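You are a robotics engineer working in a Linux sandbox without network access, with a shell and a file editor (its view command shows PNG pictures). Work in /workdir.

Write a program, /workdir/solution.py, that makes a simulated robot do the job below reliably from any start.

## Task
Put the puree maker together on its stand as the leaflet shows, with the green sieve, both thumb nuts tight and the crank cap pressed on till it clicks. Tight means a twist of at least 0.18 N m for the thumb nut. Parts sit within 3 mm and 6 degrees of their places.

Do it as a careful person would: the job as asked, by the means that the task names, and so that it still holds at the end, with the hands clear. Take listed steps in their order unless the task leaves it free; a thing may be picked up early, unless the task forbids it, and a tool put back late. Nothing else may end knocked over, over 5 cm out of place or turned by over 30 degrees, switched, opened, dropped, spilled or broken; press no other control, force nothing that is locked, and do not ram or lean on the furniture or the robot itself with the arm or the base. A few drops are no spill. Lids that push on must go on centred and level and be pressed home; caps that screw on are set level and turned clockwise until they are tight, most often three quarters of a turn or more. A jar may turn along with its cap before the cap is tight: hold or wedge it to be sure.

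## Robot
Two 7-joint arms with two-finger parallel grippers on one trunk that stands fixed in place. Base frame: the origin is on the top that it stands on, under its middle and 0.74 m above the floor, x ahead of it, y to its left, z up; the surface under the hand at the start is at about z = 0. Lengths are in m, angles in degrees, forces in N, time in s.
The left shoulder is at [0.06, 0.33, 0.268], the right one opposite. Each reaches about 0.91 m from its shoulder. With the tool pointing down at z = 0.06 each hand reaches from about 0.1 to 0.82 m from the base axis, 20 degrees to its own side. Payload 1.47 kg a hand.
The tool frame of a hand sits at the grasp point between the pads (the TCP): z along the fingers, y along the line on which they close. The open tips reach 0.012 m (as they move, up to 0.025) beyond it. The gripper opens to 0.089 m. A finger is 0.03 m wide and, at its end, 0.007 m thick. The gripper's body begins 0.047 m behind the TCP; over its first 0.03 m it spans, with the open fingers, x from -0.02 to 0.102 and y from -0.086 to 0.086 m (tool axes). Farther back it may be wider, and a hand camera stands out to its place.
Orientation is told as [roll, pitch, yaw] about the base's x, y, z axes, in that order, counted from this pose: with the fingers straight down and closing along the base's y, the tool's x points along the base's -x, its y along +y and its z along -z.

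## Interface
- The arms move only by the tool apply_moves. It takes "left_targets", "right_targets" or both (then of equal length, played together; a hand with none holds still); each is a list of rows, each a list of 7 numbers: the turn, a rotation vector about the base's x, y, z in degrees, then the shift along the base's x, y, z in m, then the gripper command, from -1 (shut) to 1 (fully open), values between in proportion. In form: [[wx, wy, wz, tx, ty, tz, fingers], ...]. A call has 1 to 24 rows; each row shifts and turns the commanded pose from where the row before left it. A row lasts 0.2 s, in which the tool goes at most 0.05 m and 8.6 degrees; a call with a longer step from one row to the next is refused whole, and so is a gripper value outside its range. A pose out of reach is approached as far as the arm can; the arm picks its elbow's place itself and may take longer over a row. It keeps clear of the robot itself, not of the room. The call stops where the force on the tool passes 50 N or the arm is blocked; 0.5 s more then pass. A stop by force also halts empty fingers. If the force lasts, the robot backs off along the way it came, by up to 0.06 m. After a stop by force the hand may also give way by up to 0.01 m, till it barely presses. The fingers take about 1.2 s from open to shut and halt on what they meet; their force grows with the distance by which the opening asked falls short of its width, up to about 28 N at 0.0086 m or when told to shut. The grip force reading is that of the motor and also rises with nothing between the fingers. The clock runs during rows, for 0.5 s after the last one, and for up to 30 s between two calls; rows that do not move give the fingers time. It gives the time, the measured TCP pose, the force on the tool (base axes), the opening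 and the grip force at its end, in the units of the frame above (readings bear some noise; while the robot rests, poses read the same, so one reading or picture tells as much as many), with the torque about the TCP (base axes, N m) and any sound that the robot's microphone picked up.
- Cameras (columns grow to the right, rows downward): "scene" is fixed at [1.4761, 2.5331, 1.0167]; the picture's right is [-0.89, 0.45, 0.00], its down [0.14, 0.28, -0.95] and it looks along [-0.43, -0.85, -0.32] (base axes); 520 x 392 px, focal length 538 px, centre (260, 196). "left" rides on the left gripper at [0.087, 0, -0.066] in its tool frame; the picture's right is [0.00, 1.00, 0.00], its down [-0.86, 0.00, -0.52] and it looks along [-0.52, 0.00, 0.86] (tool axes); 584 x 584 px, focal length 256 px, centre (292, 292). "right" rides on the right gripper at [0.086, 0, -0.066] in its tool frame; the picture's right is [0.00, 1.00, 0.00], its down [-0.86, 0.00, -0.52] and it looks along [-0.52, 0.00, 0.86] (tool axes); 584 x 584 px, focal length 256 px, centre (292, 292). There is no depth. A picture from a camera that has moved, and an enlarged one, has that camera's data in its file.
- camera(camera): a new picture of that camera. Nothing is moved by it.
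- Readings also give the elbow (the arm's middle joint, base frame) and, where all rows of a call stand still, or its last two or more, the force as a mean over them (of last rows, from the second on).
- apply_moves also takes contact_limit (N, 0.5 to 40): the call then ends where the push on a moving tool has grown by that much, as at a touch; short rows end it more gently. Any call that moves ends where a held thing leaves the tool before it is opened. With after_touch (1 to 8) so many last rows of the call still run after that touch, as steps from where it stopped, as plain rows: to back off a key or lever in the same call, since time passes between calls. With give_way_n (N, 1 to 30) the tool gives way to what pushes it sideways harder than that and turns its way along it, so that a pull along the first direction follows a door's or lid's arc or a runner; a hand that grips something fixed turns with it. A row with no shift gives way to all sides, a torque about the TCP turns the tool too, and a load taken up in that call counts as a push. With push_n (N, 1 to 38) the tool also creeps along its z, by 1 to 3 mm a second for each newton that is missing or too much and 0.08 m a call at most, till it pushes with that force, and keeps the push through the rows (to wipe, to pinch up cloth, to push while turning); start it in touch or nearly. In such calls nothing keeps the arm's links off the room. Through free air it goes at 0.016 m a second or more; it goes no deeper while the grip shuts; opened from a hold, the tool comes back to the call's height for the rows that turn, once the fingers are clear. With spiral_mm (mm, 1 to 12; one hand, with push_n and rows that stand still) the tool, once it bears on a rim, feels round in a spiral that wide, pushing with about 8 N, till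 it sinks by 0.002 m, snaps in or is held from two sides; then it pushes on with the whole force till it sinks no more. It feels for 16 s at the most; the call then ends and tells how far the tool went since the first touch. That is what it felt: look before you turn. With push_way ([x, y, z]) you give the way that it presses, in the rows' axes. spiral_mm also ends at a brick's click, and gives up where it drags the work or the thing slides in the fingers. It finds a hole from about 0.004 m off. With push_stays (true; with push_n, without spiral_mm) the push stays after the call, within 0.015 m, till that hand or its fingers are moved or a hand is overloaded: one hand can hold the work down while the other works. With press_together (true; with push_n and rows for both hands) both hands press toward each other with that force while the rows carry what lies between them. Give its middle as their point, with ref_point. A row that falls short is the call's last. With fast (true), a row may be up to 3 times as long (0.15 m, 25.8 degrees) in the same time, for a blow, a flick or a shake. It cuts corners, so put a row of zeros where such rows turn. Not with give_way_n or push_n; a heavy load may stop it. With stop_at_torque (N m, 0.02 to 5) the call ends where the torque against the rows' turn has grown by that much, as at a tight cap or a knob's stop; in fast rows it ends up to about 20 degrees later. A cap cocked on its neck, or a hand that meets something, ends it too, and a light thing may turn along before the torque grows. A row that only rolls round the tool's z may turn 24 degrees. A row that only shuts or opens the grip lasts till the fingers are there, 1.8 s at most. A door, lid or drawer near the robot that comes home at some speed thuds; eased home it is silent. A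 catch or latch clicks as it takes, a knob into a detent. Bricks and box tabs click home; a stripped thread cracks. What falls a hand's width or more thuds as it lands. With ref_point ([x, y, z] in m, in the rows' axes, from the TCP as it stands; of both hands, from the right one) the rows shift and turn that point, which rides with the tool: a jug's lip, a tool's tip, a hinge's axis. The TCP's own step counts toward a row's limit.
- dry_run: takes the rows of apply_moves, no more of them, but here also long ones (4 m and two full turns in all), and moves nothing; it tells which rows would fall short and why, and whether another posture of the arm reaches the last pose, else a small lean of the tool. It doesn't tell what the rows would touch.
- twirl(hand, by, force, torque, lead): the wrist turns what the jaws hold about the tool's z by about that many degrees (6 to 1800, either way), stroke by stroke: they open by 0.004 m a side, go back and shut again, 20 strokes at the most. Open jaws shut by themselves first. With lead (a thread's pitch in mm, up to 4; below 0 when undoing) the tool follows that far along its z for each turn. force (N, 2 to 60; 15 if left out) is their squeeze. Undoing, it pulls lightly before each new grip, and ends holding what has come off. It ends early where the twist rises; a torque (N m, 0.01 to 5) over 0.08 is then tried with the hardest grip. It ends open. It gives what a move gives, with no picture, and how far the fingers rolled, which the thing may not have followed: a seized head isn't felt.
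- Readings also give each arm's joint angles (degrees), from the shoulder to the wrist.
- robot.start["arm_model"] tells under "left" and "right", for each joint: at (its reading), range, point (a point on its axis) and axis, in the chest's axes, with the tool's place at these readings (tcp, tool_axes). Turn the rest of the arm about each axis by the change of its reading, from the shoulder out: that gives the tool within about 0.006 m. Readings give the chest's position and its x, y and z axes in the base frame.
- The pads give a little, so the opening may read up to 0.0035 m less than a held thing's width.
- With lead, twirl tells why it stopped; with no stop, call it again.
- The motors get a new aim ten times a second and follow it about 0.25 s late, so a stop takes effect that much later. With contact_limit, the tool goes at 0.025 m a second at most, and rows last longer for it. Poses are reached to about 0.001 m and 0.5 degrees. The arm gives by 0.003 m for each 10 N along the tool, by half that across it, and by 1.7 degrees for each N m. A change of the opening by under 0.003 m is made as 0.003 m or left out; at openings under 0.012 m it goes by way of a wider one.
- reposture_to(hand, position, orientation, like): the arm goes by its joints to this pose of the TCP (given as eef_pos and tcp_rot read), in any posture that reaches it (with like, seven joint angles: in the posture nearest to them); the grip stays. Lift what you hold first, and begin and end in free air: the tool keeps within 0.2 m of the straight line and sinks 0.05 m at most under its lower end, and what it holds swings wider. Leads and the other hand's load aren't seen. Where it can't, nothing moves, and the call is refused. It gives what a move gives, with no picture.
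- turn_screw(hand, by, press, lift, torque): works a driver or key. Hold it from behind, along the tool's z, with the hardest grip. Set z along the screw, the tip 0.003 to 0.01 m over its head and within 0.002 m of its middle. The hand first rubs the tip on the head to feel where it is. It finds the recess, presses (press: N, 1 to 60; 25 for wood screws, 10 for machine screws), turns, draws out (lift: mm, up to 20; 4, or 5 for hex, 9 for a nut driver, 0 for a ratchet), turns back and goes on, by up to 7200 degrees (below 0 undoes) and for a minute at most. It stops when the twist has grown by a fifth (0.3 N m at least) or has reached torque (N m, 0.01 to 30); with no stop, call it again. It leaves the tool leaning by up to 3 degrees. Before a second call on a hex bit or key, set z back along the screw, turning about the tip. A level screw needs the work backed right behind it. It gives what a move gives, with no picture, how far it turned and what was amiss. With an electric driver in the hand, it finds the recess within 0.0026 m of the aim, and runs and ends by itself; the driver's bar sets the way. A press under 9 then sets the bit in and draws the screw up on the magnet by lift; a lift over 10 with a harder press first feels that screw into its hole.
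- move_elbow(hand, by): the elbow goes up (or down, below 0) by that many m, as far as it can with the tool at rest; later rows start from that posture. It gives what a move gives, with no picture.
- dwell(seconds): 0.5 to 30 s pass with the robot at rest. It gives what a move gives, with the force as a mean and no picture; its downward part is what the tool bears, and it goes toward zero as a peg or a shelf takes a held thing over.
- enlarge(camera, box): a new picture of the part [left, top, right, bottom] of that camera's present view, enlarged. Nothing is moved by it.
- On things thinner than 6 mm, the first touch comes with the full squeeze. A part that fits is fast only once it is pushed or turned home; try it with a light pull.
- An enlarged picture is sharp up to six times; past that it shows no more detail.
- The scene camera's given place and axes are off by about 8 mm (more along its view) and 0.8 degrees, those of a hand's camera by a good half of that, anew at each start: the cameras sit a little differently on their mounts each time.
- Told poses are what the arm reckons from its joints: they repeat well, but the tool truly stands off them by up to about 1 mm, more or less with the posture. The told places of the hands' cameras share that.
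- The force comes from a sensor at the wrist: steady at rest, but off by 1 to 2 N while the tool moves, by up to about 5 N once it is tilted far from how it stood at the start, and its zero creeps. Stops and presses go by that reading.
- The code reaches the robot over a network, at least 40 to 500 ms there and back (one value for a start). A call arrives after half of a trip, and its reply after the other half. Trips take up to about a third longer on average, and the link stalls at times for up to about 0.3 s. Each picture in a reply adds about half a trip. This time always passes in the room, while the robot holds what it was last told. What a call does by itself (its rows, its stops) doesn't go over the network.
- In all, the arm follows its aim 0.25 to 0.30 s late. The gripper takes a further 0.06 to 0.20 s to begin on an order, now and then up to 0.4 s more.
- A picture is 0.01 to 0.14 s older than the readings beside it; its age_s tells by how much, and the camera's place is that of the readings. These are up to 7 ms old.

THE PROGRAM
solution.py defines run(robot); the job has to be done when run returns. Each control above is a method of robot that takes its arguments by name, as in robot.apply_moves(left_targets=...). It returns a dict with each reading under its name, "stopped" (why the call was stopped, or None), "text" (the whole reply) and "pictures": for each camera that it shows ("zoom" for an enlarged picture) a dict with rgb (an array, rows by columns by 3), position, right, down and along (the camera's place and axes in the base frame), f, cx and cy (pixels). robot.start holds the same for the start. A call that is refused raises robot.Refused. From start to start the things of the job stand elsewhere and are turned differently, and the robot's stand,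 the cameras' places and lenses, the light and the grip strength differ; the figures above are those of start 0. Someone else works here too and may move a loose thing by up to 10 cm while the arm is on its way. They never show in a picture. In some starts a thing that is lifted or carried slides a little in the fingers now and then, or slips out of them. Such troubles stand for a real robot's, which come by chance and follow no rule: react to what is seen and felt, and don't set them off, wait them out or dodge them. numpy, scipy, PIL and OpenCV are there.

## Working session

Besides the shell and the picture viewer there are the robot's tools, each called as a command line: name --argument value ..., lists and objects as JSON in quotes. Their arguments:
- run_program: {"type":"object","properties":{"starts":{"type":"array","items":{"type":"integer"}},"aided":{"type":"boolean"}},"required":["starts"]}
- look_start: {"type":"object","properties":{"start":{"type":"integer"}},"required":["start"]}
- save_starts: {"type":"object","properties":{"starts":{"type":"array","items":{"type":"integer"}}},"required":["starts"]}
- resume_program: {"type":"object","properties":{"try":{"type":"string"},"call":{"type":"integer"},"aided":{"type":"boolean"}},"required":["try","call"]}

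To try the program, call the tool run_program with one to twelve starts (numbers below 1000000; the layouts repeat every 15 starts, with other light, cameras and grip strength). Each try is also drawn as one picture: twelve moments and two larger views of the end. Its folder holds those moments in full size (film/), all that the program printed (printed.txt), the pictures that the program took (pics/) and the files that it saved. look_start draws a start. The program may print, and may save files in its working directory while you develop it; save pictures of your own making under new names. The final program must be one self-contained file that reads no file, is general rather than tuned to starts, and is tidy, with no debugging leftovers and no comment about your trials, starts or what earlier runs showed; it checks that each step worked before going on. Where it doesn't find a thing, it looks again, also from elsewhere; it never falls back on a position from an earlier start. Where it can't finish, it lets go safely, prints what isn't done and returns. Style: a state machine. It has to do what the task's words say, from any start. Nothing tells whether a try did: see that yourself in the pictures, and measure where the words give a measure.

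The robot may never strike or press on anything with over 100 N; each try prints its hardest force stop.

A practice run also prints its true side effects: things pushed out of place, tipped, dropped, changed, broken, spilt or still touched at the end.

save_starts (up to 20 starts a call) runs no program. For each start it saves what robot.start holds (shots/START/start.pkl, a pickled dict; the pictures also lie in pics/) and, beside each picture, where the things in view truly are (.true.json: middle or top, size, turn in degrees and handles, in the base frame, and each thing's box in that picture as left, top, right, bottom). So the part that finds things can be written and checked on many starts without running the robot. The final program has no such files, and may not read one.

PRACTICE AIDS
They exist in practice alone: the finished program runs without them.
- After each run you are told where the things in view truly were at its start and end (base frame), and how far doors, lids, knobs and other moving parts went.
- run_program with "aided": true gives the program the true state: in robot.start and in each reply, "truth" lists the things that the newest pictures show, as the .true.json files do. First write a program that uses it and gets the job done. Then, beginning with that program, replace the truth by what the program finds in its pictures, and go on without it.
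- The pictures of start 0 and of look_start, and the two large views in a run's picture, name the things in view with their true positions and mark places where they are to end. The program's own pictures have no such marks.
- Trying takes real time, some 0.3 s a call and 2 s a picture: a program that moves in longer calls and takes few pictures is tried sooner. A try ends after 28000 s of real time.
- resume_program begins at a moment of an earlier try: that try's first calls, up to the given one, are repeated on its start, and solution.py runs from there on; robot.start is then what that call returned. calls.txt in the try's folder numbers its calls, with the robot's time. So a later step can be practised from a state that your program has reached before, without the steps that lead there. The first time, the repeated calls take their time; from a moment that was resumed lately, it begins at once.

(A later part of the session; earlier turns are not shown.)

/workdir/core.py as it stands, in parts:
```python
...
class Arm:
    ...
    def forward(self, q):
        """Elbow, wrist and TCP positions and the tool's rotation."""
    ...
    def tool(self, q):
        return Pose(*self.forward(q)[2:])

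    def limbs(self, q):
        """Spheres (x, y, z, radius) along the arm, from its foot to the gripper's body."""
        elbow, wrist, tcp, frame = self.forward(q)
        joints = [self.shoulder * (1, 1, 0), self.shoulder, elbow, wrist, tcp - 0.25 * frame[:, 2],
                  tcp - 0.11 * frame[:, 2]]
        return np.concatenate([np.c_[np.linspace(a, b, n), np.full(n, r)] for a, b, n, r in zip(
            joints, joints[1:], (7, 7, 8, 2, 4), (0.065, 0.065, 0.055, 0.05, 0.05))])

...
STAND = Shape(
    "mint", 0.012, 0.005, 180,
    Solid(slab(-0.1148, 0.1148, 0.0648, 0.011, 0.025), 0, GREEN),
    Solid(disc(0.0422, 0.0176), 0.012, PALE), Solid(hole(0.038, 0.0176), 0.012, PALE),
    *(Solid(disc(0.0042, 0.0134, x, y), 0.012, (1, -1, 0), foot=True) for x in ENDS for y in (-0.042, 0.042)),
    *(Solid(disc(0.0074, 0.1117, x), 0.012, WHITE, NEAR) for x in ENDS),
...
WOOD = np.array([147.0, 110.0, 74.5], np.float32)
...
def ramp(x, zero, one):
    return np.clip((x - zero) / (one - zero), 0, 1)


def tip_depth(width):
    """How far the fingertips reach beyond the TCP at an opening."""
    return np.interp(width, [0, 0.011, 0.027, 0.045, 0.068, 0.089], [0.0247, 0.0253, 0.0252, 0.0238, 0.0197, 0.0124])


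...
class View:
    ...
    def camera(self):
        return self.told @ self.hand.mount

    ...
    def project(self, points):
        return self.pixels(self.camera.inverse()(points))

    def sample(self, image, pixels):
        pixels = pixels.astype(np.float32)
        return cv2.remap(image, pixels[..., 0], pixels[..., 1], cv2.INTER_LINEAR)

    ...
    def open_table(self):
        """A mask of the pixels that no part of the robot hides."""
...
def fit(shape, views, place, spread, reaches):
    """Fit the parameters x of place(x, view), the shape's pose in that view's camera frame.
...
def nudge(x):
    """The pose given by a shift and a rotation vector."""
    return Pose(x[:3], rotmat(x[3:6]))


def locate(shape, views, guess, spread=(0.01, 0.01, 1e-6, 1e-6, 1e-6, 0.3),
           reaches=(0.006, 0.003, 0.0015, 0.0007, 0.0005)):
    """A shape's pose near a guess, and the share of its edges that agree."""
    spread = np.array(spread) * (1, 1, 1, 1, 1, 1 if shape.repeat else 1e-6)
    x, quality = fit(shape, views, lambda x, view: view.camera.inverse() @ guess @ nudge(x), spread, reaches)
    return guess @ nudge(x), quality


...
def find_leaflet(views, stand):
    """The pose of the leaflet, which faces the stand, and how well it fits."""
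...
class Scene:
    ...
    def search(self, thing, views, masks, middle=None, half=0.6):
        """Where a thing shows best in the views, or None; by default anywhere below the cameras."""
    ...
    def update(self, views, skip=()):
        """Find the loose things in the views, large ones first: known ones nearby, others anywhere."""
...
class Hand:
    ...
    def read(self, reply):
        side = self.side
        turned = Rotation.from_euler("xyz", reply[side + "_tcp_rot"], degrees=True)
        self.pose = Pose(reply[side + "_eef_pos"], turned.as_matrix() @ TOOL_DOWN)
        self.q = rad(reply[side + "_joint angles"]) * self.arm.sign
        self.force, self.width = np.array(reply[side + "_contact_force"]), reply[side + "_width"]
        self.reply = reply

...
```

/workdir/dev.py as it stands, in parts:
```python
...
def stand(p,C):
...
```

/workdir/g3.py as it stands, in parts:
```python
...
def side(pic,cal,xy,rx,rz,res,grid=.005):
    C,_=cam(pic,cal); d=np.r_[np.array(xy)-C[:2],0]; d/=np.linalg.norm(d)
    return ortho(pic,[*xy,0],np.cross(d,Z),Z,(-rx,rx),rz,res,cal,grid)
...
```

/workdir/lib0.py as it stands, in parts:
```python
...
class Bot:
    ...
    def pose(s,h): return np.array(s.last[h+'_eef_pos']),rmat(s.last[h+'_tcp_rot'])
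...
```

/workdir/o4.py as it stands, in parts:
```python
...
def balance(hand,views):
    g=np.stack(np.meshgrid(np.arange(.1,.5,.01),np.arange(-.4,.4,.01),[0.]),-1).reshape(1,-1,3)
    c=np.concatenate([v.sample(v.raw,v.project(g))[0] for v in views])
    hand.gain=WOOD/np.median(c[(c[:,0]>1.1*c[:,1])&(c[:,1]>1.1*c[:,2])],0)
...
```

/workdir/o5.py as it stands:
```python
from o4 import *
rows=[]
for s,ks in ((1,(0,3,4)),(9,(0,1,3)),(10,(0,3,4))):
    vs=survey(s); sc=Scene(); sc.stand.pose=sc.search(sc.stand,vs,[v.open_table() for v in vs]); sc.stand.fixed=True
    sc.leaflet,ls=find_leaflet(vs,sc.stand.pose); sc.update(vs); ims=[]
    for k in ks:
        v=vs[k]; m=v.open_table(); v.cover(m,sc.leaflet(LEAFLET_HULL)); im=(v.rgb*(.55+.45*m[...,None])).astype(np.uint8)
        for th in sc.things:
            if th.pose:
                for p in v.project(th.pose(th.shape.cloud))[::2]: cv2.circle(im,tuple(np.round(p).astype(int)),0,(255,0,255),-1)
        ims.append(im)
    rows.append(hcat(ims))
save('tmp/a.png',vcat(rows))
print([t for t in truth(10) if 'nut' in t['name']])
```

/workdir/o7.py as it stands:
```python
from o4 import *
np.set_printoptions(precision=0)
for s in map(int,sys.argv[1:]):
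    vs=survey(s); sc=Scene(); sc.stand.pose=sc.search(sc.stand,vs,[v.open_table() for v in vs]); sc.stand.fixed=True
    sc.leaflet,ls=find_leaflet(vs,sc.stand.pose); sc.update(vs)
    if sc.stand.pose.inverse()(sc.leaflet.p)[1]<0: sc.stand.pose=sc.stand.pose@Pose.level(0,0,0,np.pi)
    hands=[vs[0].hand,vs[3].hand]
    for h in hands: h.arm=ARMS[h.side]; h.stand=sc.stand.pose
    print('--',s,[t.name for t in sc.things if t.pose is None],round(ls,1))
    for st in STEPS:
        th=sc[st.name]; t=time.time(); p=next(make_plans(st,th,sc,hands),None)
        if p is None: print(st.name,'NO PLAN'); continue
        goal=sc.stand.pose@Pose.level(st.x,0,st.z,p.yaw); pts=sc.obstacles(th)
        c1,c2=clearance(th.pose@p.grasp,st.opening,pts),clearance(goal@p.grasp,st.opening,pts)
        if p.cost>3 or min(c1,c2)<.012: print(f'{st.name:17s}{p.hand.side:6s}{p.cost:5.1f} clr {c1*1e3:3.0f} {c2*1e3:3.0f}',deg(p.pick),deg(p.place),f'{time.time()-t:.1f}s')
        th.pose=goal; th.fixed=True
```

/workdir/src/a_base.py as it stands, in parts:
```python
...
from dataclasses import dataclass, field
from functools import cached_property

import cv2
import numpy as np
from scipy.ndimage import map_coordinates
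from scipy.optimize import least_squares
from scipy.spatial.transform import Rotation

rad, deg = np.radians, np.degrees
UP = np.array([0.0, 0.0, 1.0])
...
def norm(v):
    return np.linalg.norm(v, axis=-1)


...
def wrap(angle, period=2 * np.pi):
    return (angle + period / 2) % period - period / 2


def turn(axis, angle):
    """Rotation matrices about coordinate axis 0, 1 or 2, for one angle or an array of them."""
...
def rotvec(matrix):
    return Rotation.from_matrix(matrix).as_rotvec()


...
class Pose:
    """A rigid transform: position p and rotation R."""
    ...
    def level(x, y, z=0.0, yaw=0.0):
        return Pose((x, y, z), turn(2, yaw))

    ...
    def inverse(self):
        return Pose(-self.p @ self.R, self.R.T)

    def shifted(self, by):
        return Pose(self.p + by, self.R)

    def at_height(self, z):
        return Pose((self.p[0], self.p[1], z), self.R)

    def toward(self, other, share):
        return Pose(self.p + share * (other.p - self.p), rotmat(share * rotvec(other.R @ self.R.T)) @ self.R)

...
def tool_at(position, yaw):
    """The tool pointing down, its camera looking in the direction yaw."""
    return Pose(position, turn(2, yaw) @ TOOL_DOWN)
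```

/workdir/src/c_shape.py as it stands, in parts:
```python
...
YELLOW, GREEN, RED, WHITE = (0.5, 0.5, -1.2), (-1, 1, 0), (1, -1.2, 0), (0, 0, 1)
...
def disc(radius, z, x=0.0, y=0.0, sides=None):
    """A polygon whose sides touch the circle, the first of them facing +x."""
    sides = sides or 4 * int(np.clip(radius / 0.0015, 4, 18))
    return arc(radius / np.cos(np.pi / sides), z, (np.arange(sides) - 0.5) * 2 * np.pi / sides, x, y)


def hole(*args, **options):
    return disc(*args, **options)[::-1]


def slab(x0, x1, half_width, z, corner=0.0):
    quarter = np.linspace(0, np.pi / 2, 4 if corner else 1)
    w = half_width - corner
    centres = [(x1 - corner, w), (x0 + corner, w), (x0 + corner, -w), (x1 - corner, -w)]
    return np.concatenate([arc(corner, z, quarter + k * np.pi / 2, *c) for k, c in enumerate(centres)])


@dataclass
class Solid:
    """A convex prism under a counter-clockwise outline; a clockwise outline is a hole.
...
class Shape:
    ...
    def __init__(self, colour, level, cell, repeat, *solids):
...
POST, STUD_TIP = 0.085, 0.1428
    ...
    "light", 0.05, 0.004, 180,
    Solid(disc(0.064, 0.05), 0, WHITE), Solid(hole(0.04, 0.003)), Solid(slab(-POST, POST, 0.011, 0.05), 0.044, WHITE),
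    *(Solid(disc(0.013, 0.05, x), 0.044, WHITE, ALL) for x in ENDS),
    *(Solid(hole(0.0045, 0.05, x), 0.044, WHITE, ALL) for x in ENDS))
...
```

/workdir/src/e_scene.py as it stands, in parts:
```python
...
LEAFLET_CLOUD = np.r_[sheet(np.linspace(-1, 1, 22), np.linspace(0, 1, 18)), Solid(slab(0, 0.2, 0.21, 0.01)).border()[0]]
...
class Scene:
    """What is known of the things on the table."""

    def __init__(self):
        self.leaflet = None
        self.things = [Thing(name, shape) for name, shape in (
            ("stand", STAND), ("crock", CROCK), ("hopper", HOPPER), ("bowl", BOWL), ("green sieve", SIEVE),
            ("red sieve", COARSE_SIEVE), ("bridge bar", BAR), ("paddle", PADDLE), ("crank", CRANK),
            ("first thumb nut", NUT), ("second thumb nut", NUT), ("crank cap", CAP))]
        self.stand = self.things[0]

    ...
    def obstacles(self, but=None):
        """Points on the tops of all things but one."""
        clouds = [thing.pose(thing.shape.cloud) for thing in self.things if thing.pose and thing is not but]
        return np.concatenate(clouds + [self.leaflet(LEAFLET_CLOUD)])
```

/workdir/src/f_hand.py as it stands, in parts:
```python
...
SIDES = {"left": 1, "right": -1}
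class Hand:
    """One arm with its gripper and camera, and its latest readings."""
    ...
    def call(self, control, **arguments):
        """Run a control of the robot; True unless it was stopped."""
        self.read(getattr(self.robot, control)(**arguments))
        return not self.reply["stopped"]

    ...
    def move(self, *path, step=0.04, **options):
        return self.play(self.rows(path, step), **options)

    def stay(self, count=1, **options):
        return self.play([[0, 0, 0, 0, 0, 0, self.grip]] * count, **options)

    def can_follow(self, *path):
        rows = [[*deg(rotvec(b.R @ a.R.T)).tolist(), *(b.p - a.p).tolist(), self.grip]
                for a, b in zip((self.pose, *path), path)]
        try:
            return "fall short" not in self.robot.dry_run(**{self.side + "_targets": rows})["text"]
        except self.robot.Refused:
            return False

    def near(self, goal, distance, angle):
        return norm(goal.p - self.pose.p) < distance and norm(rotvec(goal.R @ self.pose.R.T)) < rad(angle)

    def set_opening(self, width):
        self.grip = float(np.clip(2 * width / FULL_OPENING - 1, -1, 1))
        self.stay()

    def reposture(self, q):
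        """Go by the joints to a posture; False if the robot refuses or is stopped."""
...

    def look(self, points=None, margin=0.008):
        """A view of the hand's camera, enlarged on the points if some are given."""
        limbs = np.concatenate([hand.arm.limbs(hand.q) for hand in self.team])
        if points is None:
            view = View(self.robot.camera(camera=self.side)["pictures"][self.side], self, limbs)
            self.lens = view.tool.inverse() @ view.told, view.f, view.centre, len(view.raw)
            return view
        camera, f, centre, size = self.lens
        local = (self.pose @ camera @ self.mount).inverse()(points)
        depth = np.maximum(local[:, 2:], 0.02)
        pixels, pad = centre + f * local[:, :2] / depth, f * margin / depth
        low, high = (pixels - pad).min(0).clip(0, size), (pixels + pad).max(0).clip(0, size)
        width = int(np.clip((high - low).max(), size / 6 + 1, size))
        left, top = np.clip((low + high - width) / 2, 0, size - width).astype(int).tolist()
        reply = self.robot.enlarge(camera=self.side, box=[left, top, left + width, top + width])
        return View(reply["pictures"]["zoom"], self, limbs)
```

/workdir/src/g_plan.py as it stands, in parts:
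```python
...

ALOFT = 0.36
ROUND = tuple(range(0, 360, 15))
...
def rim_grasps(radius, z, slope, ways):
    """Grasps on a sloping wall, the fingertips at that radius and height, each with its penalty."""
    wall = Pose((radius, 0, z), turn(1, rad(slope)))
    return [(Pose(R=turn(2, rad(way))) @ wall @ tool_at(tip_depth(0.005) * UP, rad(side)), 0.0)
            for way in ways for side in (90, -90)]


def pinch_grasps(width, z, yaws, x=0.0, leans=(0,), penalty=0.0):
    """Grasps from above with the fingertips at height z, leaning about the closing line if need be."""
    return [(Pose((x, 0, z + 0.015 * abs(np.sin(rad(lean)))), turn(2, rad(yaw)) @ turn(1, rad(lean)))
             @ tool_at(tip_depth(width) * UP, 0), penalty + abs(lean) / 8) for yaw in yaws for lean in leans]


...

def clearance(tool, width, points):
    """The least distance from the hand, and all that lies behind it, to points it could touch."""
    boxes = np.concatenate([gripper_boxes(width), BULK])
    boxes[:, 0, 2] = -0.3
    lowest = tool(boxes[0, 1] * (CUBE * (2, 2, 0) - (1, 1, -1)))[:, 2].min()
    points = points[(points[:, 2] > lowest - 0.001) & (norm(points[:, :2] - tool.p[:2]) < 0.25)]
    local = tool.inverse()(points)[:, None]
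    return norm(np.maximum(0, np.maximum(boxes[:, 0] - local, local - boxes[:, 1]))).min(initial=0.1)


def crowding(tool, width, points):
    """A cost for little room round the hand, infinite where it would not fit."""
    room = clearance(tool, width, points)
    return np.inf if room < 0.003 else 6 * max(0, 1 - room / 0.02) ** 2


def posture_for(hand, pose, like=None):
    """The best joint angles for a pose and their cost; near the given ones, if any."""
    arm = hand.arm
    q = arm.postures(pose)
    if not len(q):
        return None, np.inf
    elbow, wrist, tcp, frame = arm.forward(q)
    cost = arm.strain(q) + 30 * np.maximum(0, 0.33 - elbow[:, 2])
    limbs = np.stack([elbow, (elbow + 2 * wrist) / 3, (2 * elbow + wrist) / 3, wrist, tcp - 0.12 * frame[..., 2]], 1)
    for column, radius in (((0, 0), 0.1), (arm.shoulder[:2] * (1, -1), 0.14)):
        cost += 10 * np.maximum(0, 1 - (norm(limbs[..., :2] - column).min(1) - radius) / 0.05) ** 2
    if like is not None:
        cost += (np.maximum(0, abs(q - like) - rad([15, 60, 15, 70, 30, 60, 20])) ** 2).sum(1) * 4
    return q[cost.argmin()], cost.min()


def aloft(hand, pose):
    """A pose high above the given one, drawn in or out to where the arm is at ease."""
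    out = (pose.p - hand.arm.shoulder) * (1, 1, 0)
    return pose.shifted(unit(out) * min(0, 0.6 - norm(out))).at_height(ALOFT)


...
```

```bash
cd /workdir && python3 - <<'E'
s=open('/workdir/src/c_shape.py').read()
s=s.replace("Solid(hole(0.04, 0.003)), Solid(slab(-POST, POST, 0.011, 0.05), 0.044, WHITE),","Solid(hole(0.04, 0.003)),\n    *(Solid(slab(x, x + 0.023, 0.011, 0.0497), 0.044, WHITE) for x in (-POST, POST - 0.023)),")
open('/workdir/src/c_shape.py','w').write(s)
s=open('/workdir/src/e_scene.py').read()
s=s.replace('''    def __init__(self):
        self.leaflet = None
''','''    def __init__(self, feet):
        self.leaflet, self.feet = None, feet
        self.columns = np.concatenate([disc(radius, z, *foot) for z in np.arange(0.02, 0.4, 0.03)
                                       for foot, radius in [((0, 0), 0.04)] + [(foot, 0.065) for foot in feet]])
''')
s=s.replace("clouds + [self.leaflet(LEAFLET_CLOUD)])","clouds + [self.leaflet(LEAFLET_CLOUD), self.columns])")
s+='''
    def free_spots(self, thing, count=6):
        """Places on the table with room all round for a thing and the hand, the best first."""
        known = np.array([*self.feet, self.leaflet.p[:2], *(other.pose.p[:2] for other in self.things if other.pose)])
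        spots = np.stack(np.meshgrid(np.arange(0, 0.7, 0.02), np.arange(-0.7, 0.7, 0.02)), -1).reshape(-1, 2)
        spots = spots[Delaunay(known).find_simplex(spots) >= 0]
        points = self.obstacles(but=thing)
        need = np.maximum(thing.shape.radius + 0.025, np.where(points[:, 2] > 0.06, 0.09, 0.05))
        room = (norm(spots[:, None] - points[:, :2]) - need).min(1)
        reach = np.min([abs(norm(spots - foot) - 0.38) for foot in self.feet], 0)
        merit = 4 * np.minimum(room, 0.03) - reach - 0.3 * norm(spots - self.stand.pose.p[:2])
        chosen = []
        for spot in spots[np.argsort(-merit)][room[np.argsort(-merit)] > -0.015]:
            if len(chosen) < count and all(norm(spot - other) > 0.05 for other in chosen):
                chosen.append(spot)
        return chosen
'''
open('/workdir/src/e_scene.py','w').write(s)
s=open('/workdir/src/a_base.py').read()
s=s.replace("from scipy.ndimage import map_coordinates\nfrom scipy.optimize import least_squares\n","from scipy.spatial import Delaunay\n")
open('/workdir/src/a_base.py','w').write(s)
s=open('/workdir/src/g_plan.py').read()
a=s.index("def pinch_grasps"); b=s.index("def clearance")
s=s[:a]+'''def pinch_grasps(width, z, yaws, x=0.0, leans=(0,)):
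    """Grasps from above with the fingertips at height z, leaning about the closing line."""
    return [(Pose((x, 0, z + 0.015 * abs(np.sin(rad(lean)))), turn(2, rad(yaw)) @ turn(1, rad(lean)))
             @ tool_at(tip_depth(width) * UP, 0), abs(lean) / 15) for yaw in yaws for lean in leans]


@dataclass
class Step:
    """How one part is taken and where it belongs.

    x, z and yaws (degrees) give its place on the stand, entry the height above that place
    from which it can touch.  The fingers read about `width` on it and open to `opening`.
    The spare grasps only serve to take it out of a tight spot.
    """
    name: str
    x: float
    z: float
    yaws: tuple
    entry: float
    width: float
    opening: float
    grasps: list
    spare: list


def pinch_step(name, x, z, yaws, entry, width, height, ways=ROUND, offsets=(0,), spare=()):
    grasps, leaning = ([grasp for offset in offsets for grasp in pinch_grasps(width, height, ways, offset, leans)]
                       for leans in ((0,), (-25, -13, 13, 25)))
    return Step(name, x, z, yaws, entry, width, width + 0.018, grasps, leaning + list(spare))


FLATS = np.arange(16) * 22.5
STEPS = [
    Step("bowl", 0, 0.012, ROUND, 0.008, 0.005, 0.024, rim_grasps(0.0458, 0.034, 9, ROUND), []),
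    Step("hopper", 0, 0.0675, (0, 180), 0.032, 0.005, 0.024,
         rim_grasps(0.054, 0.0345, 29, (90, 270, 75, 105, 255, 285)),
         rim_grasps(0.054, 0.0345, 29, (45, 60, 120, 135, 225, 240, 300, 315))),
    pinch_step("green sieve", 0, 0.0705, ROUND, 0.014, 0.013, 0.005),
    pinch_step("paddle", 0, 0.0735, (0, 120, 240), 0.016, 0.011, 0.036),
    pinch_step("bridge bar", 0, 0.1175, (0, 180), 0.045, 0.015, 0.0015, (0, 180), (-0.031, 0.031),
               pinch_grasps(0.015, 0.0015, (0, 180), -0.055) + pinch_grasps(0.015, 0.0015, (0, 180), 0.055)),
    pinch_step("first thumb nut", -POST, 0.1245, ROUND, 0.019, 0.027, 0.004, FLATS),
    pinch_step("second thumb nut", POST, 0.1245, ROUND, 0.019, 0.027, 0.004, FLATS),
    pinch_step("crank", 0, 0.1375, (-60,), 0.025, 0.024, 0.002, (0, 180),
               spare=pinch_grasps(0.019, 0.018, ROUND, 0.052, (0, -20, 20))),
    pinch_step("crank cap", 0, 0.1495, ROUND, 0.013, 0.023, 0.004)]


'''+s[b:]
s=s.replace('''    limbs = np.stack([elbow, (elbow + 2 * wrist) / 3, (2 * elbow + wrist) / 3, wrist, tcp - 0.12 * frame[..., 2]], 1)
    for column, radius in (((0, 0), 0.1), (arm.shoulder[:2] * (1, -1), 0.14)):
        cost += 10 * np.maximum(0, 1 - (norm(limbs[..., :2] - column).min(1) - radius) / 0.05) ** 2
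''','''    limbs = np.linspace(elbow, wrist, 6)[..., :2]
    for column, radius in (((0, 0), 0.08), (arm.shoulder[:2] * (1, -1), 0.13)):
        cost += 10 * np.maximum(0, 1 - (norm(limbs - column).min(0) - radius) / 0.05) ** 2
''').replace("    elbow, wrist, tcp, frame = arm.forward(q)\n","    elbow, wrist = arm.forward(q)[:2]\n")
a=s.index("@dataclass\nclass Plan")
s=s[:a]+'''def backed(tool, distance):
    return tool.shifted(-distance * tool.R[:, 2])


@dataclass
class Plan:
    """A hand, its grasp in the part's frame, the part's goal, and the postures on the way."""
    cost: float
    hand: Hand
    grasp: Pose
    goal: Pose
    aside: bool
    pick: np.ndarray
    place: np.ndarray
    stage: np.ndarray = None


def make_plans(step, thing, scene, hands):
    """The ways to bring a part to its place, or else to a spot with more room, best first."""
    points, known = scene.obstacles(but=thing), {}

    def rate(hand, tool, rise):
        key = (hand.side, *np.round(tool.p, 3), *np.round(tool.R, 2).ravel())
        if key not in known:
            known[key] = None, crowding(tool, step.opening, points)
            if known[key][1] < np.inf:
                q, cost = posture_for(hand, tool)
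                above = posture_for(hand, backed(tool, 0.1).shifted(rise * UP), q)[1] if cost < np.inf else 0
                known[key] = q, known[key][1] + cost + above / 2
        return known[key]

    def plans_for(hand, grasps, goals, aside):
        picks = [(*rate(hand, thing.pose @ grasp, 0.08), grasp, penalty) for grasp, penalty in grasps]
        for pick, pick_cost, grasp, penalty in sorted(picks, key=lambda p: p[1] + p[3])[:4 if aside else None]:
            for goal in goals if pick_cost < np.inf else ():
                place, place_cost = rate(hand, goal @ grasp, 0)
                if place_cost < np.inf:
                    change = abs(place - pick)
                    cost = 5 * aside + penalty + pick_cost + place_cost + 0.15 * change.sum() + 3 * (change[4] > 2)
                    yield Plan(cost, hand, grasp, goal, aside, pick, place)

    plans = [plan for hand in hands for plan in plans_for(
        hand, step.grasps, [hand.stand @ Pose.level(step.x, 0, step.z, yaw) for yaw in rad(step.yaws)], False)]
    if min((plan.cost for plan in plans), default=np.inf) > 6:
        spots = [Pose.level(*spot, 0, yaw) for spot in scene.free_spots(thing) for yaw in rad(ROUND[::3])]
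        plans += [plan for hand in hands for plan in plans_for(hand, step.grasps + step.spare, spots, True)]
    for plan in sorted(plans, key=lambda plan: plan.cost):
        plan.stage, cost = posture_for(plan.hand, aloft(plan.hand, backed(thing.pose @ plan.grasp, 0.1)), plan.pick)
        if cost < 20:
            yield plan
'''
open('/workdir/src/g_plan.py','w').write(s)
for f in ('o4.py','o5.py','o7.py'):
    s=open(f).read().replace("Scene()","Scene([a.shoulder[:2] for a in ARMS.values()])"); open(f,'w').write(s)
s=open('o7.py').read()
a=s.index("        th=sc[st.name]")
s=s[:a]+'''      for rep in range(3):
        th=sc[st.name]; t=time.time(); p=next(make_plans(st,th,sc,hands),None)
        if p is None: print(st.name,'NO PLAN'); break
        pts=sc.obstacles(th)
        c1,c2=clearance(th.pose@p.grasp,st.opening,pts),clearance(p.goal@p.grasp,st.opening,pts)
        if p.cost>4 or min(c1,c2)<.008 or rep: print(f'{st.name[:12]:13s}{p.hand.side[0]} {p.cost:5.1f} clr {c1*1e3:3.0f} {c2*1e3:3.0f}',deg(p.pick),deg(p.place),f'{time.time()-t:.1f}s',('ASIDE',round(180-deg(p.grasp.tilt)),(p.goal.p[:2]*1000).round().tolist()) if p.aside else '')
        th.pose=p.goal; th.fixed=not p.aside
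        if th.fixed: break
'''
open('o7.py','w').write(s)
E
python3 build.py; python3 o7.py 0 1 2 3 4 5 6 7 8 9 10 11
```

```text
-- 0 [] 5.1
paddle       r   2.5 clr   8  32 [ 78.  38.  -3.  91.   2.  51. -55.] [ 64.  28.   1.  94.  -1.  57. -25.] 0.1s 
second thumb r   4.6 clr   3  18 [  74.   24.    2.  121.   -2.   35. -105.] [  58.   13.   11.  114.   -3.   53. -110.] 0.1s 
crank        r   7.2 clr  33  27 [ 36.  31.  52. 123. -12.  52.  55.] [ 55.  17.   2. 126.  10.  55.  20.] 1.1s ('ASIDE', 20, [280.0, -20.0])
crank        r   0.7 clr  72  15 [ 53.   7.   2. 148.  -1.  25. -80.] [  64.   26.    1.   92.   -1.   61. -100.] 0.0s 
-- 1 [] 5.6
crank cap    r   6.0 clr  18  68 [ 29.  15.   0. 133.  -0.  45.   0.] [ 75.  14.   0. 134.  -0.  45.   0.] 1.7s ('ASIDE', 13, [160.0, 40.0])
crank cap    r   0.4 clr  51  18 [ 74.   7.   1. 147.  -0.  25. 105.] [ 29. -37.   2. 158.   1.  59. 105.] 0.3s 
-- 2 [] 4.3
bridge bar   l   4.2 clr   5  17 [-121.    1.   41.  157.   -1.   22.  -35.] [-26. -29.   4. 159.   2.  51. -70.] 0.0s 
-- 3 [] 5.0
green sieve  l   5.8 clr 100  58 [ 83. -13.   5. 171.   3.  22.  10.] [-41.  12.   0. 140.  -0.  28.  20.] 1.2s ('ASIDE', 0, [380.0, 60.0])
green sieve  r   1.6 clr  54  10 [ 52.  24.  -1. 121.   1.  35. -10.] [ 69.  27.   5. 103.  -3.  50. -15.] 0.3s 
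second thumb l   6.6 clr  14  56 [-67.   7.  14. 145.   4.  41.  15.] [-57.  15.   7. 133.   3.  45.  15.] 1.2s ('ASIDE', 13, [320.0, 40.0])
second thumb r   0.2 clr  57  19 [ 55.  17.   0. 133.  -0.  30. 100.] [ 70.   8.  -0. 120.   0.  52. 100.] 0.3s 
-- 4 [] 5.5
first thumb  l   6.4 clr  21  20 [-66.  49. -12.  79.  -4.  55. -75.] [-32.  20. -14. 127.  -7.  43. -40.] 1.2s ('ASIDE', 13, [340.0, 0.0])
first thumb  r   0.3 clr  43  19 [ 49.  14.   1. 137.  -0.  29. -85.] [ 51. -36.  -3. 161.  -2.  54. -85.] 0.3s 
-- 5 [] 5.3
first thumb  l   7.6 clr  10  69 [-22.  17.  -1. 129.   2.  46.   5.] [-11.  19.  10. 127.   2.  46.  20.] 0.9s ('ASIDE', 13, [480.0, 340.0])
first thumb  l   0.3 clr  56  19 [ -2.  13.   3. 139.  -2.  28.  70.] [ -8. -23.  -6. 153.  -3.  51.  70.] 0.1s 
second thumb l   3.1 clr   8  18 [  2. -14.  -4. 172.  -3.  22. -95.] [-43. -34.  -3. 160.  -2.  54. -90.] 0.1s 
crank        r   4.5 clr  45  15 [  22.   60.   73.  117.  -68.   63. -155.] [  60.   24.    5.   96.   -2.   60. -100.] 0.0s 
crank cap    l   8.1 clr  11  40 [-36.  21.  -7. 124.   4.  60.   0.] [-50.  23. -12. 121.  -3.  60. -15.] 0.9s ('ASIDE', 25, [220.0, -20.0])
crank cap    l   0.4 clr  59  18 [-67.   8.   2. 147.  -1.  26. -20.] [-30. -33.   1. 155.   0.  58. -15.] 0.2s 
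-- 6 [] 5.1
green sieve  r   5.8 clr  24  10 [   3.  -45.   84.  163. -112.  -49.   55.] [ 29. -24.   3. 164.   2.  41.  60.] 0.2s 
second thumb l   9.3 clr   7  53 [-76.  30.  -2. 114.  21.  28. -60.] [-72.   3.  18. 159.  11.   5. -20.] 1.0s ('ASIDE', 13, [280.0, 20.0])
second thumb r   0.4 clr  46  18 [ 59.  12.  -1. 141.   0.  27.  35.] [ 19. -25.  -3. 154.  -2.  51.  40.] 0.2s 
-- 7 [] 4.9
paddle       r   5.1 clr  38  33 [  29.  -13.  -46.  159.  161.  -32. -125.] [  30.  -32.    1.  163.    0.   50. -135.] 0.1s 
first thumb  r  14.1 clr   7  32 [ -85.   18.   61.  158. -161.  -24. -130.] [ 33.  29.  54. 129. -47.  64. -15.] 0.6s ('ASIDE', 25, [160.0, 40.0])
first thumb  l   0.3 clr  54  18 [-65.  -4.  -7. 162.  -1.  22.  20.] [-65.   9.  -4. 119.   1.  52.  20.] 0.2s 
crank cap    r   9.4 clr   7  69 [  7.  22.   5. 123.   4.  60.  10.] [ 50.  23.  12. 121.   3.  60.  15.] 0.7s ('ASIDE', 25, [220.0, 20.0])
crank cap    r   0.4 clr  62  18 [ 67.   8.  -2. 147.   1.  26. 110.] [ 30. -37.   0. 158.   0.  59. 105.] 0.2s 
-- 8 [] 4.8
green sieve  l   6.3 clr  33  10 [ 135.  -11.  -58.  164.  156.  -24. -140.] [-107.  -47.   51.  167.   44.   56.  145.] 0.8s 
bridge bar   l   8.2 clr  12  44 [-47.  36. -34. 111.  -8.  41. 105.] [-40.  54. -29.  80.  -2.  44.  80.] 0.7s ('ASIDE', 25, [300.0, -320.0])
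bridge bar   r   1.0 clr  49  17 [  3. -11.   5. 170.   3.  21. -40.] [ 81.   8.  -5. 122.   1.  50. -15.] 0.0s 
-- 9 [] 4.9
first thumb  r   6.3 clr  21  46 [ 36.  30.  15. 114.  10.  35.  90.] [ 30.  20.  20. 127.   4.  42.  45.] 1.0s ('ASIDE', 13, [320.0, 20.0])
first thumb  l   0.4 clr  42  18 [-50.  10.   0. 143.  -0.  27. -95.] [  -9.  -25.   -3.  154.   -1.   51. -100.] 0.2s 
crank        r   5.4 clr  20  77 [ 72.  30.   7. 110.  -5.  41.  35.] [ 63.  -9.   3. 163.   1.  26.  35.] 1.1s ('ASIDE', 0, [220.0, -20.0])
crank        l   0.9 clr  74  15 [ -67.    8.    2.  147.   -1.   25. -110.] [-25. -35.  -1. 159.  -1.  56. -10.] 0.0s 
-- 10 [] 4.8
paddle       r   5.4 clr  16  33 [  68.   15.    8.  128.   -3.   37. -115.] [  57.   29.   11.   94.   -6.   58. -140.] 0.1s 
first thumb  l   6.8 clr  20  71 [-35.  20.  -3. 126.   2.  60.   0.] [  3.  23.   3. 121.   2.  61.   5.] 1.0s ('ASIDE', 25, [440.0, 380.0])
first thumb  l   0.3 clr  55  19 [   7.    7.    0.  147.   -0.   25. -105.] [ -15.  -26.    4.  155.    2.   51. -110.] 0.1s 
second thumb r   4.7 clr   3  18 [ 87. -11.  -2. 169.  -1.  22. 130.] [ 78.  13. -10. 113.   3.  54. 135.] 0.1s 
-- 11 [] 4.7
second thumb r   9.9 clr   6  37 [ 81.  38.  -4. 100.  15.  30. 145.] [ 55.  22.  -2. 122.   3.  49.   5.] 0.9s ('ASIDE', 13, [320.0, 20.0])
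second thumb r   0.3 clr  50  19 [  56.   15.   -2.  136.    1.   29. -105.] [  78.   11.  -10.  116.    2.   53. -105.] 0.3s 
```

```bash
cd /workdir && python3 - <<'E'
s=open('/workdir/src/g_plan.py').read()
s=s.replace("6 * max(0, 1 - room / 0.02) ** 2","16 * max(0, 1 - room / 0.018) ** 3")
s=s.replace('''        plan.stage, cost = posture_for(plan.hand, aloft(plan.hand, backed(thing.pose @ plan.grasp, 0.1)), plan.pick)
        if cost < 20:
            yield plan
''','''        hover = backed(thing.pose @ plan.grasp, HOVER)
        stage = aloft(plan.hand, hover)
        plan.stage, cost = posture_for(plan.hand, stage, plan.pick)
        if cost < 20 and all(clearance(hover.toward(stage, share), step.opening, points) > 0.003
                             for share in np.linspace(0, 1, 8)):
            yield plan


def carry_paths(plan, start, end, held, shape, points):
    """Level ways for the tool from above start to above end that keep hand and part clear, low ones first."""
    shares = np.linspace(0, 1, 13)
    _, _, swept, frames = plan.hand.arm.forward(plan.pick + shares[:, None] * (plan.place - plan.pick))
    swing = np.unwrap([Pose(R=frame @ frames[0].T).yaw for frame in frames])[-1]
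    swing += wrap(Pose(R=end.R @ start.R.T).yaw - swing)
    line = start.p + shares[:, None] * (end.p - start.p)
    bow = swept - swept[0] - shares[:, None] * (swept[-1] - swept[0])
    under = start.p[2] - (start @ held).p[2]
    for level in np.arange(max(start.p[2], end.p[2]) - under, 0.33, 0.03):
        tall = points[points[:, 2] > level - 0.02]
        tree = cKDTree(tall[:, :2])
        for way, turns in product((line + bow, line), (shares, ramp(shares, 0.4, 1), ramp(shares, 0, 0.6))):
            path = [Pose(p, turn(2, swing * share) @ start.R).at_height(level + under) for p, share in zip(way, turns)]
            rooms = np.array([min(tree.query((tool @ held)(shape.cloud)[:, :2])[0].min(),
                                  clearance(tool, plan.hand.width, tall)) for tool in path])
            if rooms.min() >= min(0.02, 0.7 * rooms[0], 0.7 * rooms[-1]):
                yield path
''').replace("ALOFT = 0.36","ALOFT, HOVER = 0.36, 0.09").replace("backed(tool, 0.1).shifted","backed(tool, HOVER).shifted")
open('/workdir/src/g_plan.py','w').write(s)
s=open('/workdir/src/a_base.py').read()
s=s.replace("import Delaunay","import Delaunay, cKDTree").replace("from functools import cached_property\n","from functools import cached_property\nfrom itertools import product\n")
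open('/workdir/src/a_base.py','w').write(s)
s=open('/workdir/src/f_hand.py').read()
s=s.replace('''    def look(self''','''    def balance(self, views):
        """Set the camera's colour gain by the wood of the table."""
        table = np.stack(np.meshgrid(np.arange(0.1, 0.5, 0.01), np.arange(-0.4, 0.4, 0.01), 0), -1).reshape(1, -1, 3)
        rgb = np.concatenate([view.sample(view.raw, view.project(table))[0] for view in views])
        self.gain = WOOD / np.median(rgb[(rgb[:, 0] > 1.08 * rgb[:, 1]) & (rgb[:, 1] > 1.08 * rgb[:, 2])], 0)

    def look(self''')
open('/workdir/src/f_hand.py','w').write(s)
E
cat > src/h_job.py <<'E'


# ---------------------------------------------------------------- the job

def note(*a):
    pass


class Trouble(Exception):
    """A step cannot be finished."""


class Job:
    """The state machine: each state is a method that returns the next one, or None at the end."""

    def __init__(self, robot):
        self.robot, self.hands = robot, []
        self.hands += [Hand(robot, side, self.hands) for side in SIDES]
        self.scene = Scene([hand.arm.shoulder[:2] for hand in self.hands])
        self.todo = list(STEPS)
        self.hand = self.plan = self.held = None
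        self.tries = 0

    def run(self):
        state = self.survey
        while state:
            try:
                state = state()
            except Trouble as trouble:
                print(trouble)
                state = self.finish

    @property
    def step(self):
        return self.todo[0]

    @property
    def thing(self):
        return self.scene[self.step.name]

    # Getting about

    def rise(self, hand):
        if hand.pose.p[2] < ALOFT - 0.01:
            hand.move(aloft(hand, hand.pose))

    def park(self, hand):
        self.rise(hand)
        hand.reposture(rad([75 * SIDES[hand.side], -25, 0, 115, 0, 90, 0]))

    def travel(self, hand, q):
        """Bring a hand to a posture high above the table, with the other one out of the way."""
        if self.hand not in (None, hand):
            self.park(self.hand)
        self.hand = hand
        self.rise(hand)
        return hand.reposture(q)

    # States

    def survey(self):
        """Look over the table with both hands and find the stand and the leaflet."""
        for hand in self.hands:
            hand.grip = 1.0
            hand.move(hand.pose.at_height(0.42))
        self.hand, self.views = self.hands[1], []
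        for hand in self.hands:
            views = []
            for way in (60, 5, -50):
                self.travel(hand, rad([way * SIDES[hand.side], -55, 0, 133, 0, 71, 0]))
                views.append(hand.look())
            hand.balance(views)
            self.views += views
        scene = self.scene
        stand = scene.search(scene.stand, self.views, [view.open_table() for view in self.views])
        if stand is None:
            raise Trouble("The stand was not found.")
        scene.leaflet, _ = find_leaflet(self.views, stand)
        if stand.inverse()(scene.leaflet.p)[1] < 0:
            stand = stand @ Pose.level(0, 0, 0, np.pi)
        scene.stand.pose, scene.stand.fixed = stand, True
        return self.calibrate

    def calibrate(self):
        """Fit each camera's mount, and the stand as that arm sees it, from views all round."""
        scene = self.scene
        for hand in self.hands[::-1]:
            out = scene.stand.pose.p - hand.arm.shoulder
            poses = [tool_at(scene.stand.pose.p + z * UP, np.arctan2(out[1], out[0]) + np.pi + rad(way))
                     for way, z in ((-120, 0.34), (-120, 0.3), (-40, 0.21), (40, 0.3), (120, 0.21))]
            self.travel(hand, posture_for(hand, poses[0])[0])
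            views = []
            for pose in poses[1:]:
                hand.move(pose)
                views.append(hand.look(scene.stand.pose(STAND.cloud), 0.02))
            mask = views[0].open_table()
            guess = scene.search(scene.stand, views[:1], [mask], scene.stand.pose.p, 0.03) or scene.stand.pose
            guess = Pose.level(*guess.p[:2], 0, scene.stand.pose.yaw + wrap(guess.yaw - scene.stand.pose.yaw, np.pi))
            x, quality = fit(
                STAND, views, lambda x, view: (view.told @ nudge(x)).inverse() @ guess @ Pose.level(*x[6:8], 0, x[8]),
                [0.004] * 3 + [0.008] * 3 + [0.01, 0.01, 0.03], (0.016, 0.012, 0.008, 0.004, 0.002, 0.001, 0.001))
            hand.mount, hand.stand = nudge(x), guess @ Pose.level(*x[6:8], 0, x[8])
            note("cal", hand.side, x[:6] * 1000, hand.stand.p * 1000, deg(hand.stand.yaw), quality)
            if quality < 0.6:
                raise Trouble("The stand could not be measured.")
            scene.stand.pose = hand.stand
        scene.update(self.views)
        return self.approach

    def approach(self):
        """Go to above the part and look whether it and its neighbours still lie as planned for."""
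        thing, scene = self.thing, self.scene
        self.tries += 1
        if self.tries > 4 or thing.pose is None:
            raise Trouble("no luck")
        for _ in range(4):
            plan = next(make_plans(self.step, thing, scene, self.hands), None)
            if plan is None:
                raise Trouble("no plan")
            hand = plan.hand
            if hand is not self.hand or abs(hand.q - plan.stage).max() > rad(12):
                self.travel(hand, plan.stage)
            before = [(other, other.pose) for other in scene.things if other.pose]
            hand.set_opening(self.step.opening)
            scene.update([hand.look()])
            moved = [(other.name, other.pose.p - pose.p) for other, pose in before if norm(other.pose.p - pose.p) > 0.008]
            note(self.step.name, hand.side, "cost", plan.cost, "aside", plan.aside, deg(plan.pick), deg(plan.place), moved)
            for other, pose in before:
                if other.shape.repeat:
                    other.pose = other.pose @ Pose.level(0, 0, 0, np.round((pose.yaw - other.pose.yaw) / other.shape.repeat) * other.shape.repeat)
            if not moved:
                break
        self.plan = plan
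        return self.grasp

    def grasp(self):
        """Measure the part from close by, go down round it and close the fingers."""
        hand, thing, step = self.hand, self.thing, self.step
        hand.move(backed(thing.pose @ self.plan.grasp, HOVER))
        pose, quality = locate(thing.shape, [hand.look(thing.pose(thing.shape.cloud))], thing.pose)
        note(" hover", (pose.p - thing.pose.p) * 1000, deg(pose.yaw - thing.pose.yaw), quality, pose.p * 1000)
        if quality < 0.45:
            return self.approach
        thing.pose = pose
        tool = pose @ self.plan.grasp
        hand.move(backed(tool, 0.045))
        for distance in (0.01, 0.0):
            if not hand.move(backed(tool, distance), contact_limit=5):
                break
        note(" down", tool.inverse()(hand.pose.p) * 1000, deg(rotvec(hand.pose.R @ tool.R.T)), hand.reply["stopped"])
        if not hand.near(tool, 0.003, 2):
            hand.move(backed(hand.pose, HOVER))
            return self.approach
        hand.set_opening(0)
        found, quality = locate(thing.shape, [hand.look(pose(thing.shape.cloud))], pose, reaches=(0.003, 0.0015, 0.0007, 0.0005))
        note(" shut", hand.width, hand.force, pose.inverse()(found.p) * 1000, deg(found.yaw - pose.yaw), quality)
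        if abs(hand.width - step.width) > 0.004:
            hand.set_opening(step.opening)
            hand.move(backed(hand.pose, HOVER))
            return self.approach
        self.held = hand.pose.inverse() @ (found if quality > 0.5 else pose)
        return self.carry

    def in_hand(self, label):
        hand, shape = self.hand, self.thing.shape
        guess = hand.pose @ self.held
        view = hand.look(guess(shape.cloud))
        found, quality = locate(shape, [view], guess, (0.002, 0.002, 0.002, 0.03, 0.03, 0.03), (0.004, 0.002, 0.001, 0.0005))
        note(" " + label, hand.width, guess.inverse()(found.p) * 1000, deg(rotvec(guess.R.T @ found.R)), quality)
        return found, quality

    def carry(self):
        hand, plan, step, thing = self.hand, self.plan, self.step, self.thing
        hand.move(backed(hand.pose, 0.04), step=0.02)
        self.in_hand("lifted")
        end = (plan.goal @ self.held.inverse()).shifted((step.entry + 0.012) * UP)
        paths = carry_paths(plan, hand.pose, end, self.held, thing.shape, self.scene.obstacles(but=thing))
        path = next((path for _, path in zip(range(8), paths) if hand.can_follow(*path, end)), None)
        if path:
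            hand.move(*path, end, step=0.03)
        else:
            note(" by reposture")
            self.travel(hand, posture_for(hand, aloft(hand, end), plan.place)[0])
            hand.move(end, step=0.03)
        note(" carried", path and path[0].p[2], hand.reply["stopped"], (hand.pose.p - end.p) * 1000, deg(hand.q - plan.place))
        self.in_hand("arrived")
        return self.seat

    def seat(self):
        hand, plan, step, thing = self.hand, self.plan, self.step, self.thing
        tool = plan.goal @ self.held.inverse()
        hand.move(tool.shifted((step.entry + 0.004) * UP))
        hand.look((hand.pose @ self.held)(thing.shape.cloud), 0.02)
        for attempt in range(3):
            hand.move(tool.shifted(-0.003 * UP), contact_limit=5)
            gap = hand.pose.p[2] - tool.p[2]
            note(" touch", (hand.pose.p - tool.p) * 1000, hand.force, hand.reply["stopped"])
            if gap < 0.002 or step.name.endswith("nut"):
                break
            hand.stay(4, push_n=10, spiral_mm=3, push_way=[0, 0, -1])
            note(" spiral", (hand.pose.p - tool.p) * 1000, hand.force, hand.reply["text"][:250])
            tool = Pose((*hand.pose.p[:2], tool.p[2]), tool.R)
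        if step.name.endswith("nut") and not plan.aside:
            for _ in range(4):
                hand.call("twirl", hand=hand.side, by=1800, force=15, torque=0.25, lead=1.25)
                note(" twirl", (hand.pose.p - tool.p) * 1000, deg(hand.q[6]), hand.width, hand.reply["stopped"], hand.reply["text"][:300])
                if hand.reply["stopped"]:
                    break
        if step.name == "crank cap" and not plan.aside:
            hand.stay(10, push_n=26)
            note(" press", (hand.pose.p - tool.p) * 1000, hand.force, hand.reply["text"])
        hand.move(hand.pose.shifted(0.0003 * max(hand.force[2], 0) * UP))
        hand.set_opening(step.opening)
        hand.move(backed(hand.pose, 0.06))
        hand.look(plan.goal(thing.shape.cloud), 0.02)
        thing.pose, thing.fixed = plan.goal, not plan.aside
        self.tries = 0
        if thing.fixed:
            self.todo.pop(0)
        return self.approach if self.todo else self.finish

    def finish(self):
        self.park(self.hand)
        print("Not done: " + ", ".join(step.name for step in self.todo) if self.todo else "The puree maker is assembled.")


def run(robot):
    Job(robot).run()
E
cat > t_dev.py <<'E'
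import pickle as _pk, os as _os
_LOG=open('log.txt','w'); _N=[0]; _JOB=[None]; _T=[0]
def _fmt(a):
    if isinstance(a,np.ndarray): return '['+' '.join(_fmt(x) for x in a.ravel().tolist())+']'
    if isinstance(a,(float,np.floating)): return f'{a:.4f}' if 0<abs(a)<0.1 and abs(a*1e4-round(a*1e4))<1e-6 else f'{a:.1f}' if abs(a)>1 else f'{a:.2f}'
    if isinstance(a,(list,tuple)): return '('+', '.join(_fmt(x) for x in a)+')'
    return str(a)
def note(*a):
    print(f'{_T[0]:.0f}s c{_C[0]} v{_N[0]}',*[_fmt(x) for x in a],file=_LOG,flush=True)
_C=[0]
class _Proxy:
    def __init__(s,r): s._r=r; s.start=r.start; s.Refused=r.Refused; s.truth=None
    def __getattr__(s,n):
        f=getattr(s._r,n)
        def g(**k):
            _C[0]+=1
            try: r=f(**k)
            except s.Refused as e: note('REFUSED',n,str(e)[:200]); raise
            if 't' in r: _T[0]=r['t']
            if 'truth' in r: s.truth=r['truth']
            if r.get('pictures'): s.pic=next(iter(r['pictures'].values()))
            extra={k:v for k,v in r.items() if not k.startswith(('left_','right_','chest')) and k not in('t','text','stopped','pictures','truth','taken')}
            if n not in('dry_run',) and (extra or (r.get('stopped') and 'as much as was asked' not in r['stopped'])): note('   *',n,r.get('stopped'),str(extra)[:300])
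            if n=='dry_run' and 'short' in r['text']: note('   * dry',r['text'][:160])
            return r
        return g
_look=Hand.look
def _look2(self,points=None,margin=0.008):
    v=_look(self,points,margin); _N[0]+=1; j=_JOB[0]
    _os.makedirs('v',exist_ok=True); pic=dict(self.robot.pic); cv2.imwrite(f'v/{_N[0]:03d}.png',pic.pop('rgb')[...,::-1])
    P=lambda p:None if p is None else (p.p,p.R)
    import sys; fn=[sys._getframe(i).f_code.co_name for i in(1,2)]
    _pk.dump(dict(pic=pic,side=self.side,tool=P(self.pose),width=self.width,limbs=v.limbs,mount=P(self.mount),gain=self.gain,stand=P(self.stand),truth=self.robot.truth,fn=fn,
        step=j.todo[0].name if j.todo else None,held=P(j.held),things={t.name:(P(t.pose),t.fixed) for t in j.scene.things},leaflet=P(j.scene.leaflet),goal=P(j.plan.goal) if j.plan else None),open(f'v/{_N[0]:03d}.pkl','wb'))
    return v
Hand.look=_look2
def run(robot):
    _JOB[0]=Job(_Proxy(robot))
    _JOB[0].run(); note('end')
E
python3 build.py t_dev.py; python3 -c "import solution"; rm -f log.txt
```

```text
(no output)
```

run_program --starts '[11]' --aided true

```text
start 11: the program ran to its end; ended at 216 s after 165 calls; force stops 0; side effects: none; picture: runs/007_start11/film.png
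truly, at the start (base frame, m): puree bowl middle [0.434, 0.118, 0.026], turned -147.0 degrees; puree hopper middle [0.546, 0.264, 0.025], turned -131.0 degrees; fine sieve middle [0.345, 0.397, 0.009], turned 51.0 degrees; puree paddle middle [0.331, 0.02, 0.044], turned 34.0 degrees; bridge bar middle [0.024, 0.139, 0.008], turned -22.0 degrees; puree crank middle [0.138, 0.062, 0.02], turned -151.0 degrees; thumb nut middle [0.199, -0.158, 0.009], turned 94.0 degrees; thumb nut middle [0.19, 0.287, 0.009], turned -158.0 degrees; crank cap middle [0.115, -0.083, 0.01], turned -94.0 degrees; leaflet middle [0.609, 0.007, 0.133], turned -127.0 degrees; coarse sieve middle [0.661, 0.421, 0.009], turned -135.0 degrees
truly, at the end (base frame, m): puree bowl middle [0.307, 0.193, 0.038], turned -131.0 degrees; puree hopper middle [0.201, 0.191, 0.07], turned 131.0 degrees; fine sieve middle [0.205, 0.189, 0.057], turned 89.0 degrees; puree paddle middle [0.299, 0.19, 0.07], turned 109.0 degrees; bridge bar middle [0.024, 0.139, 0.008], turned -22.0 degrees; puree crank middle [0.138, 0.062, 0.02], turned -151.0 degrees; thumb nut middle [0.199, -0.158, 0.009], turned 94.0 degrees; thumb nut middle [0.19, 0.287, 0.009], turned -158.0 degrees; crank cap middle [0.115, -0.083, 0.01], turned -94.0 degrees
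no luck
Not done: bridge bar, first thumb nut, second thumb nut, crank, crank cap
```

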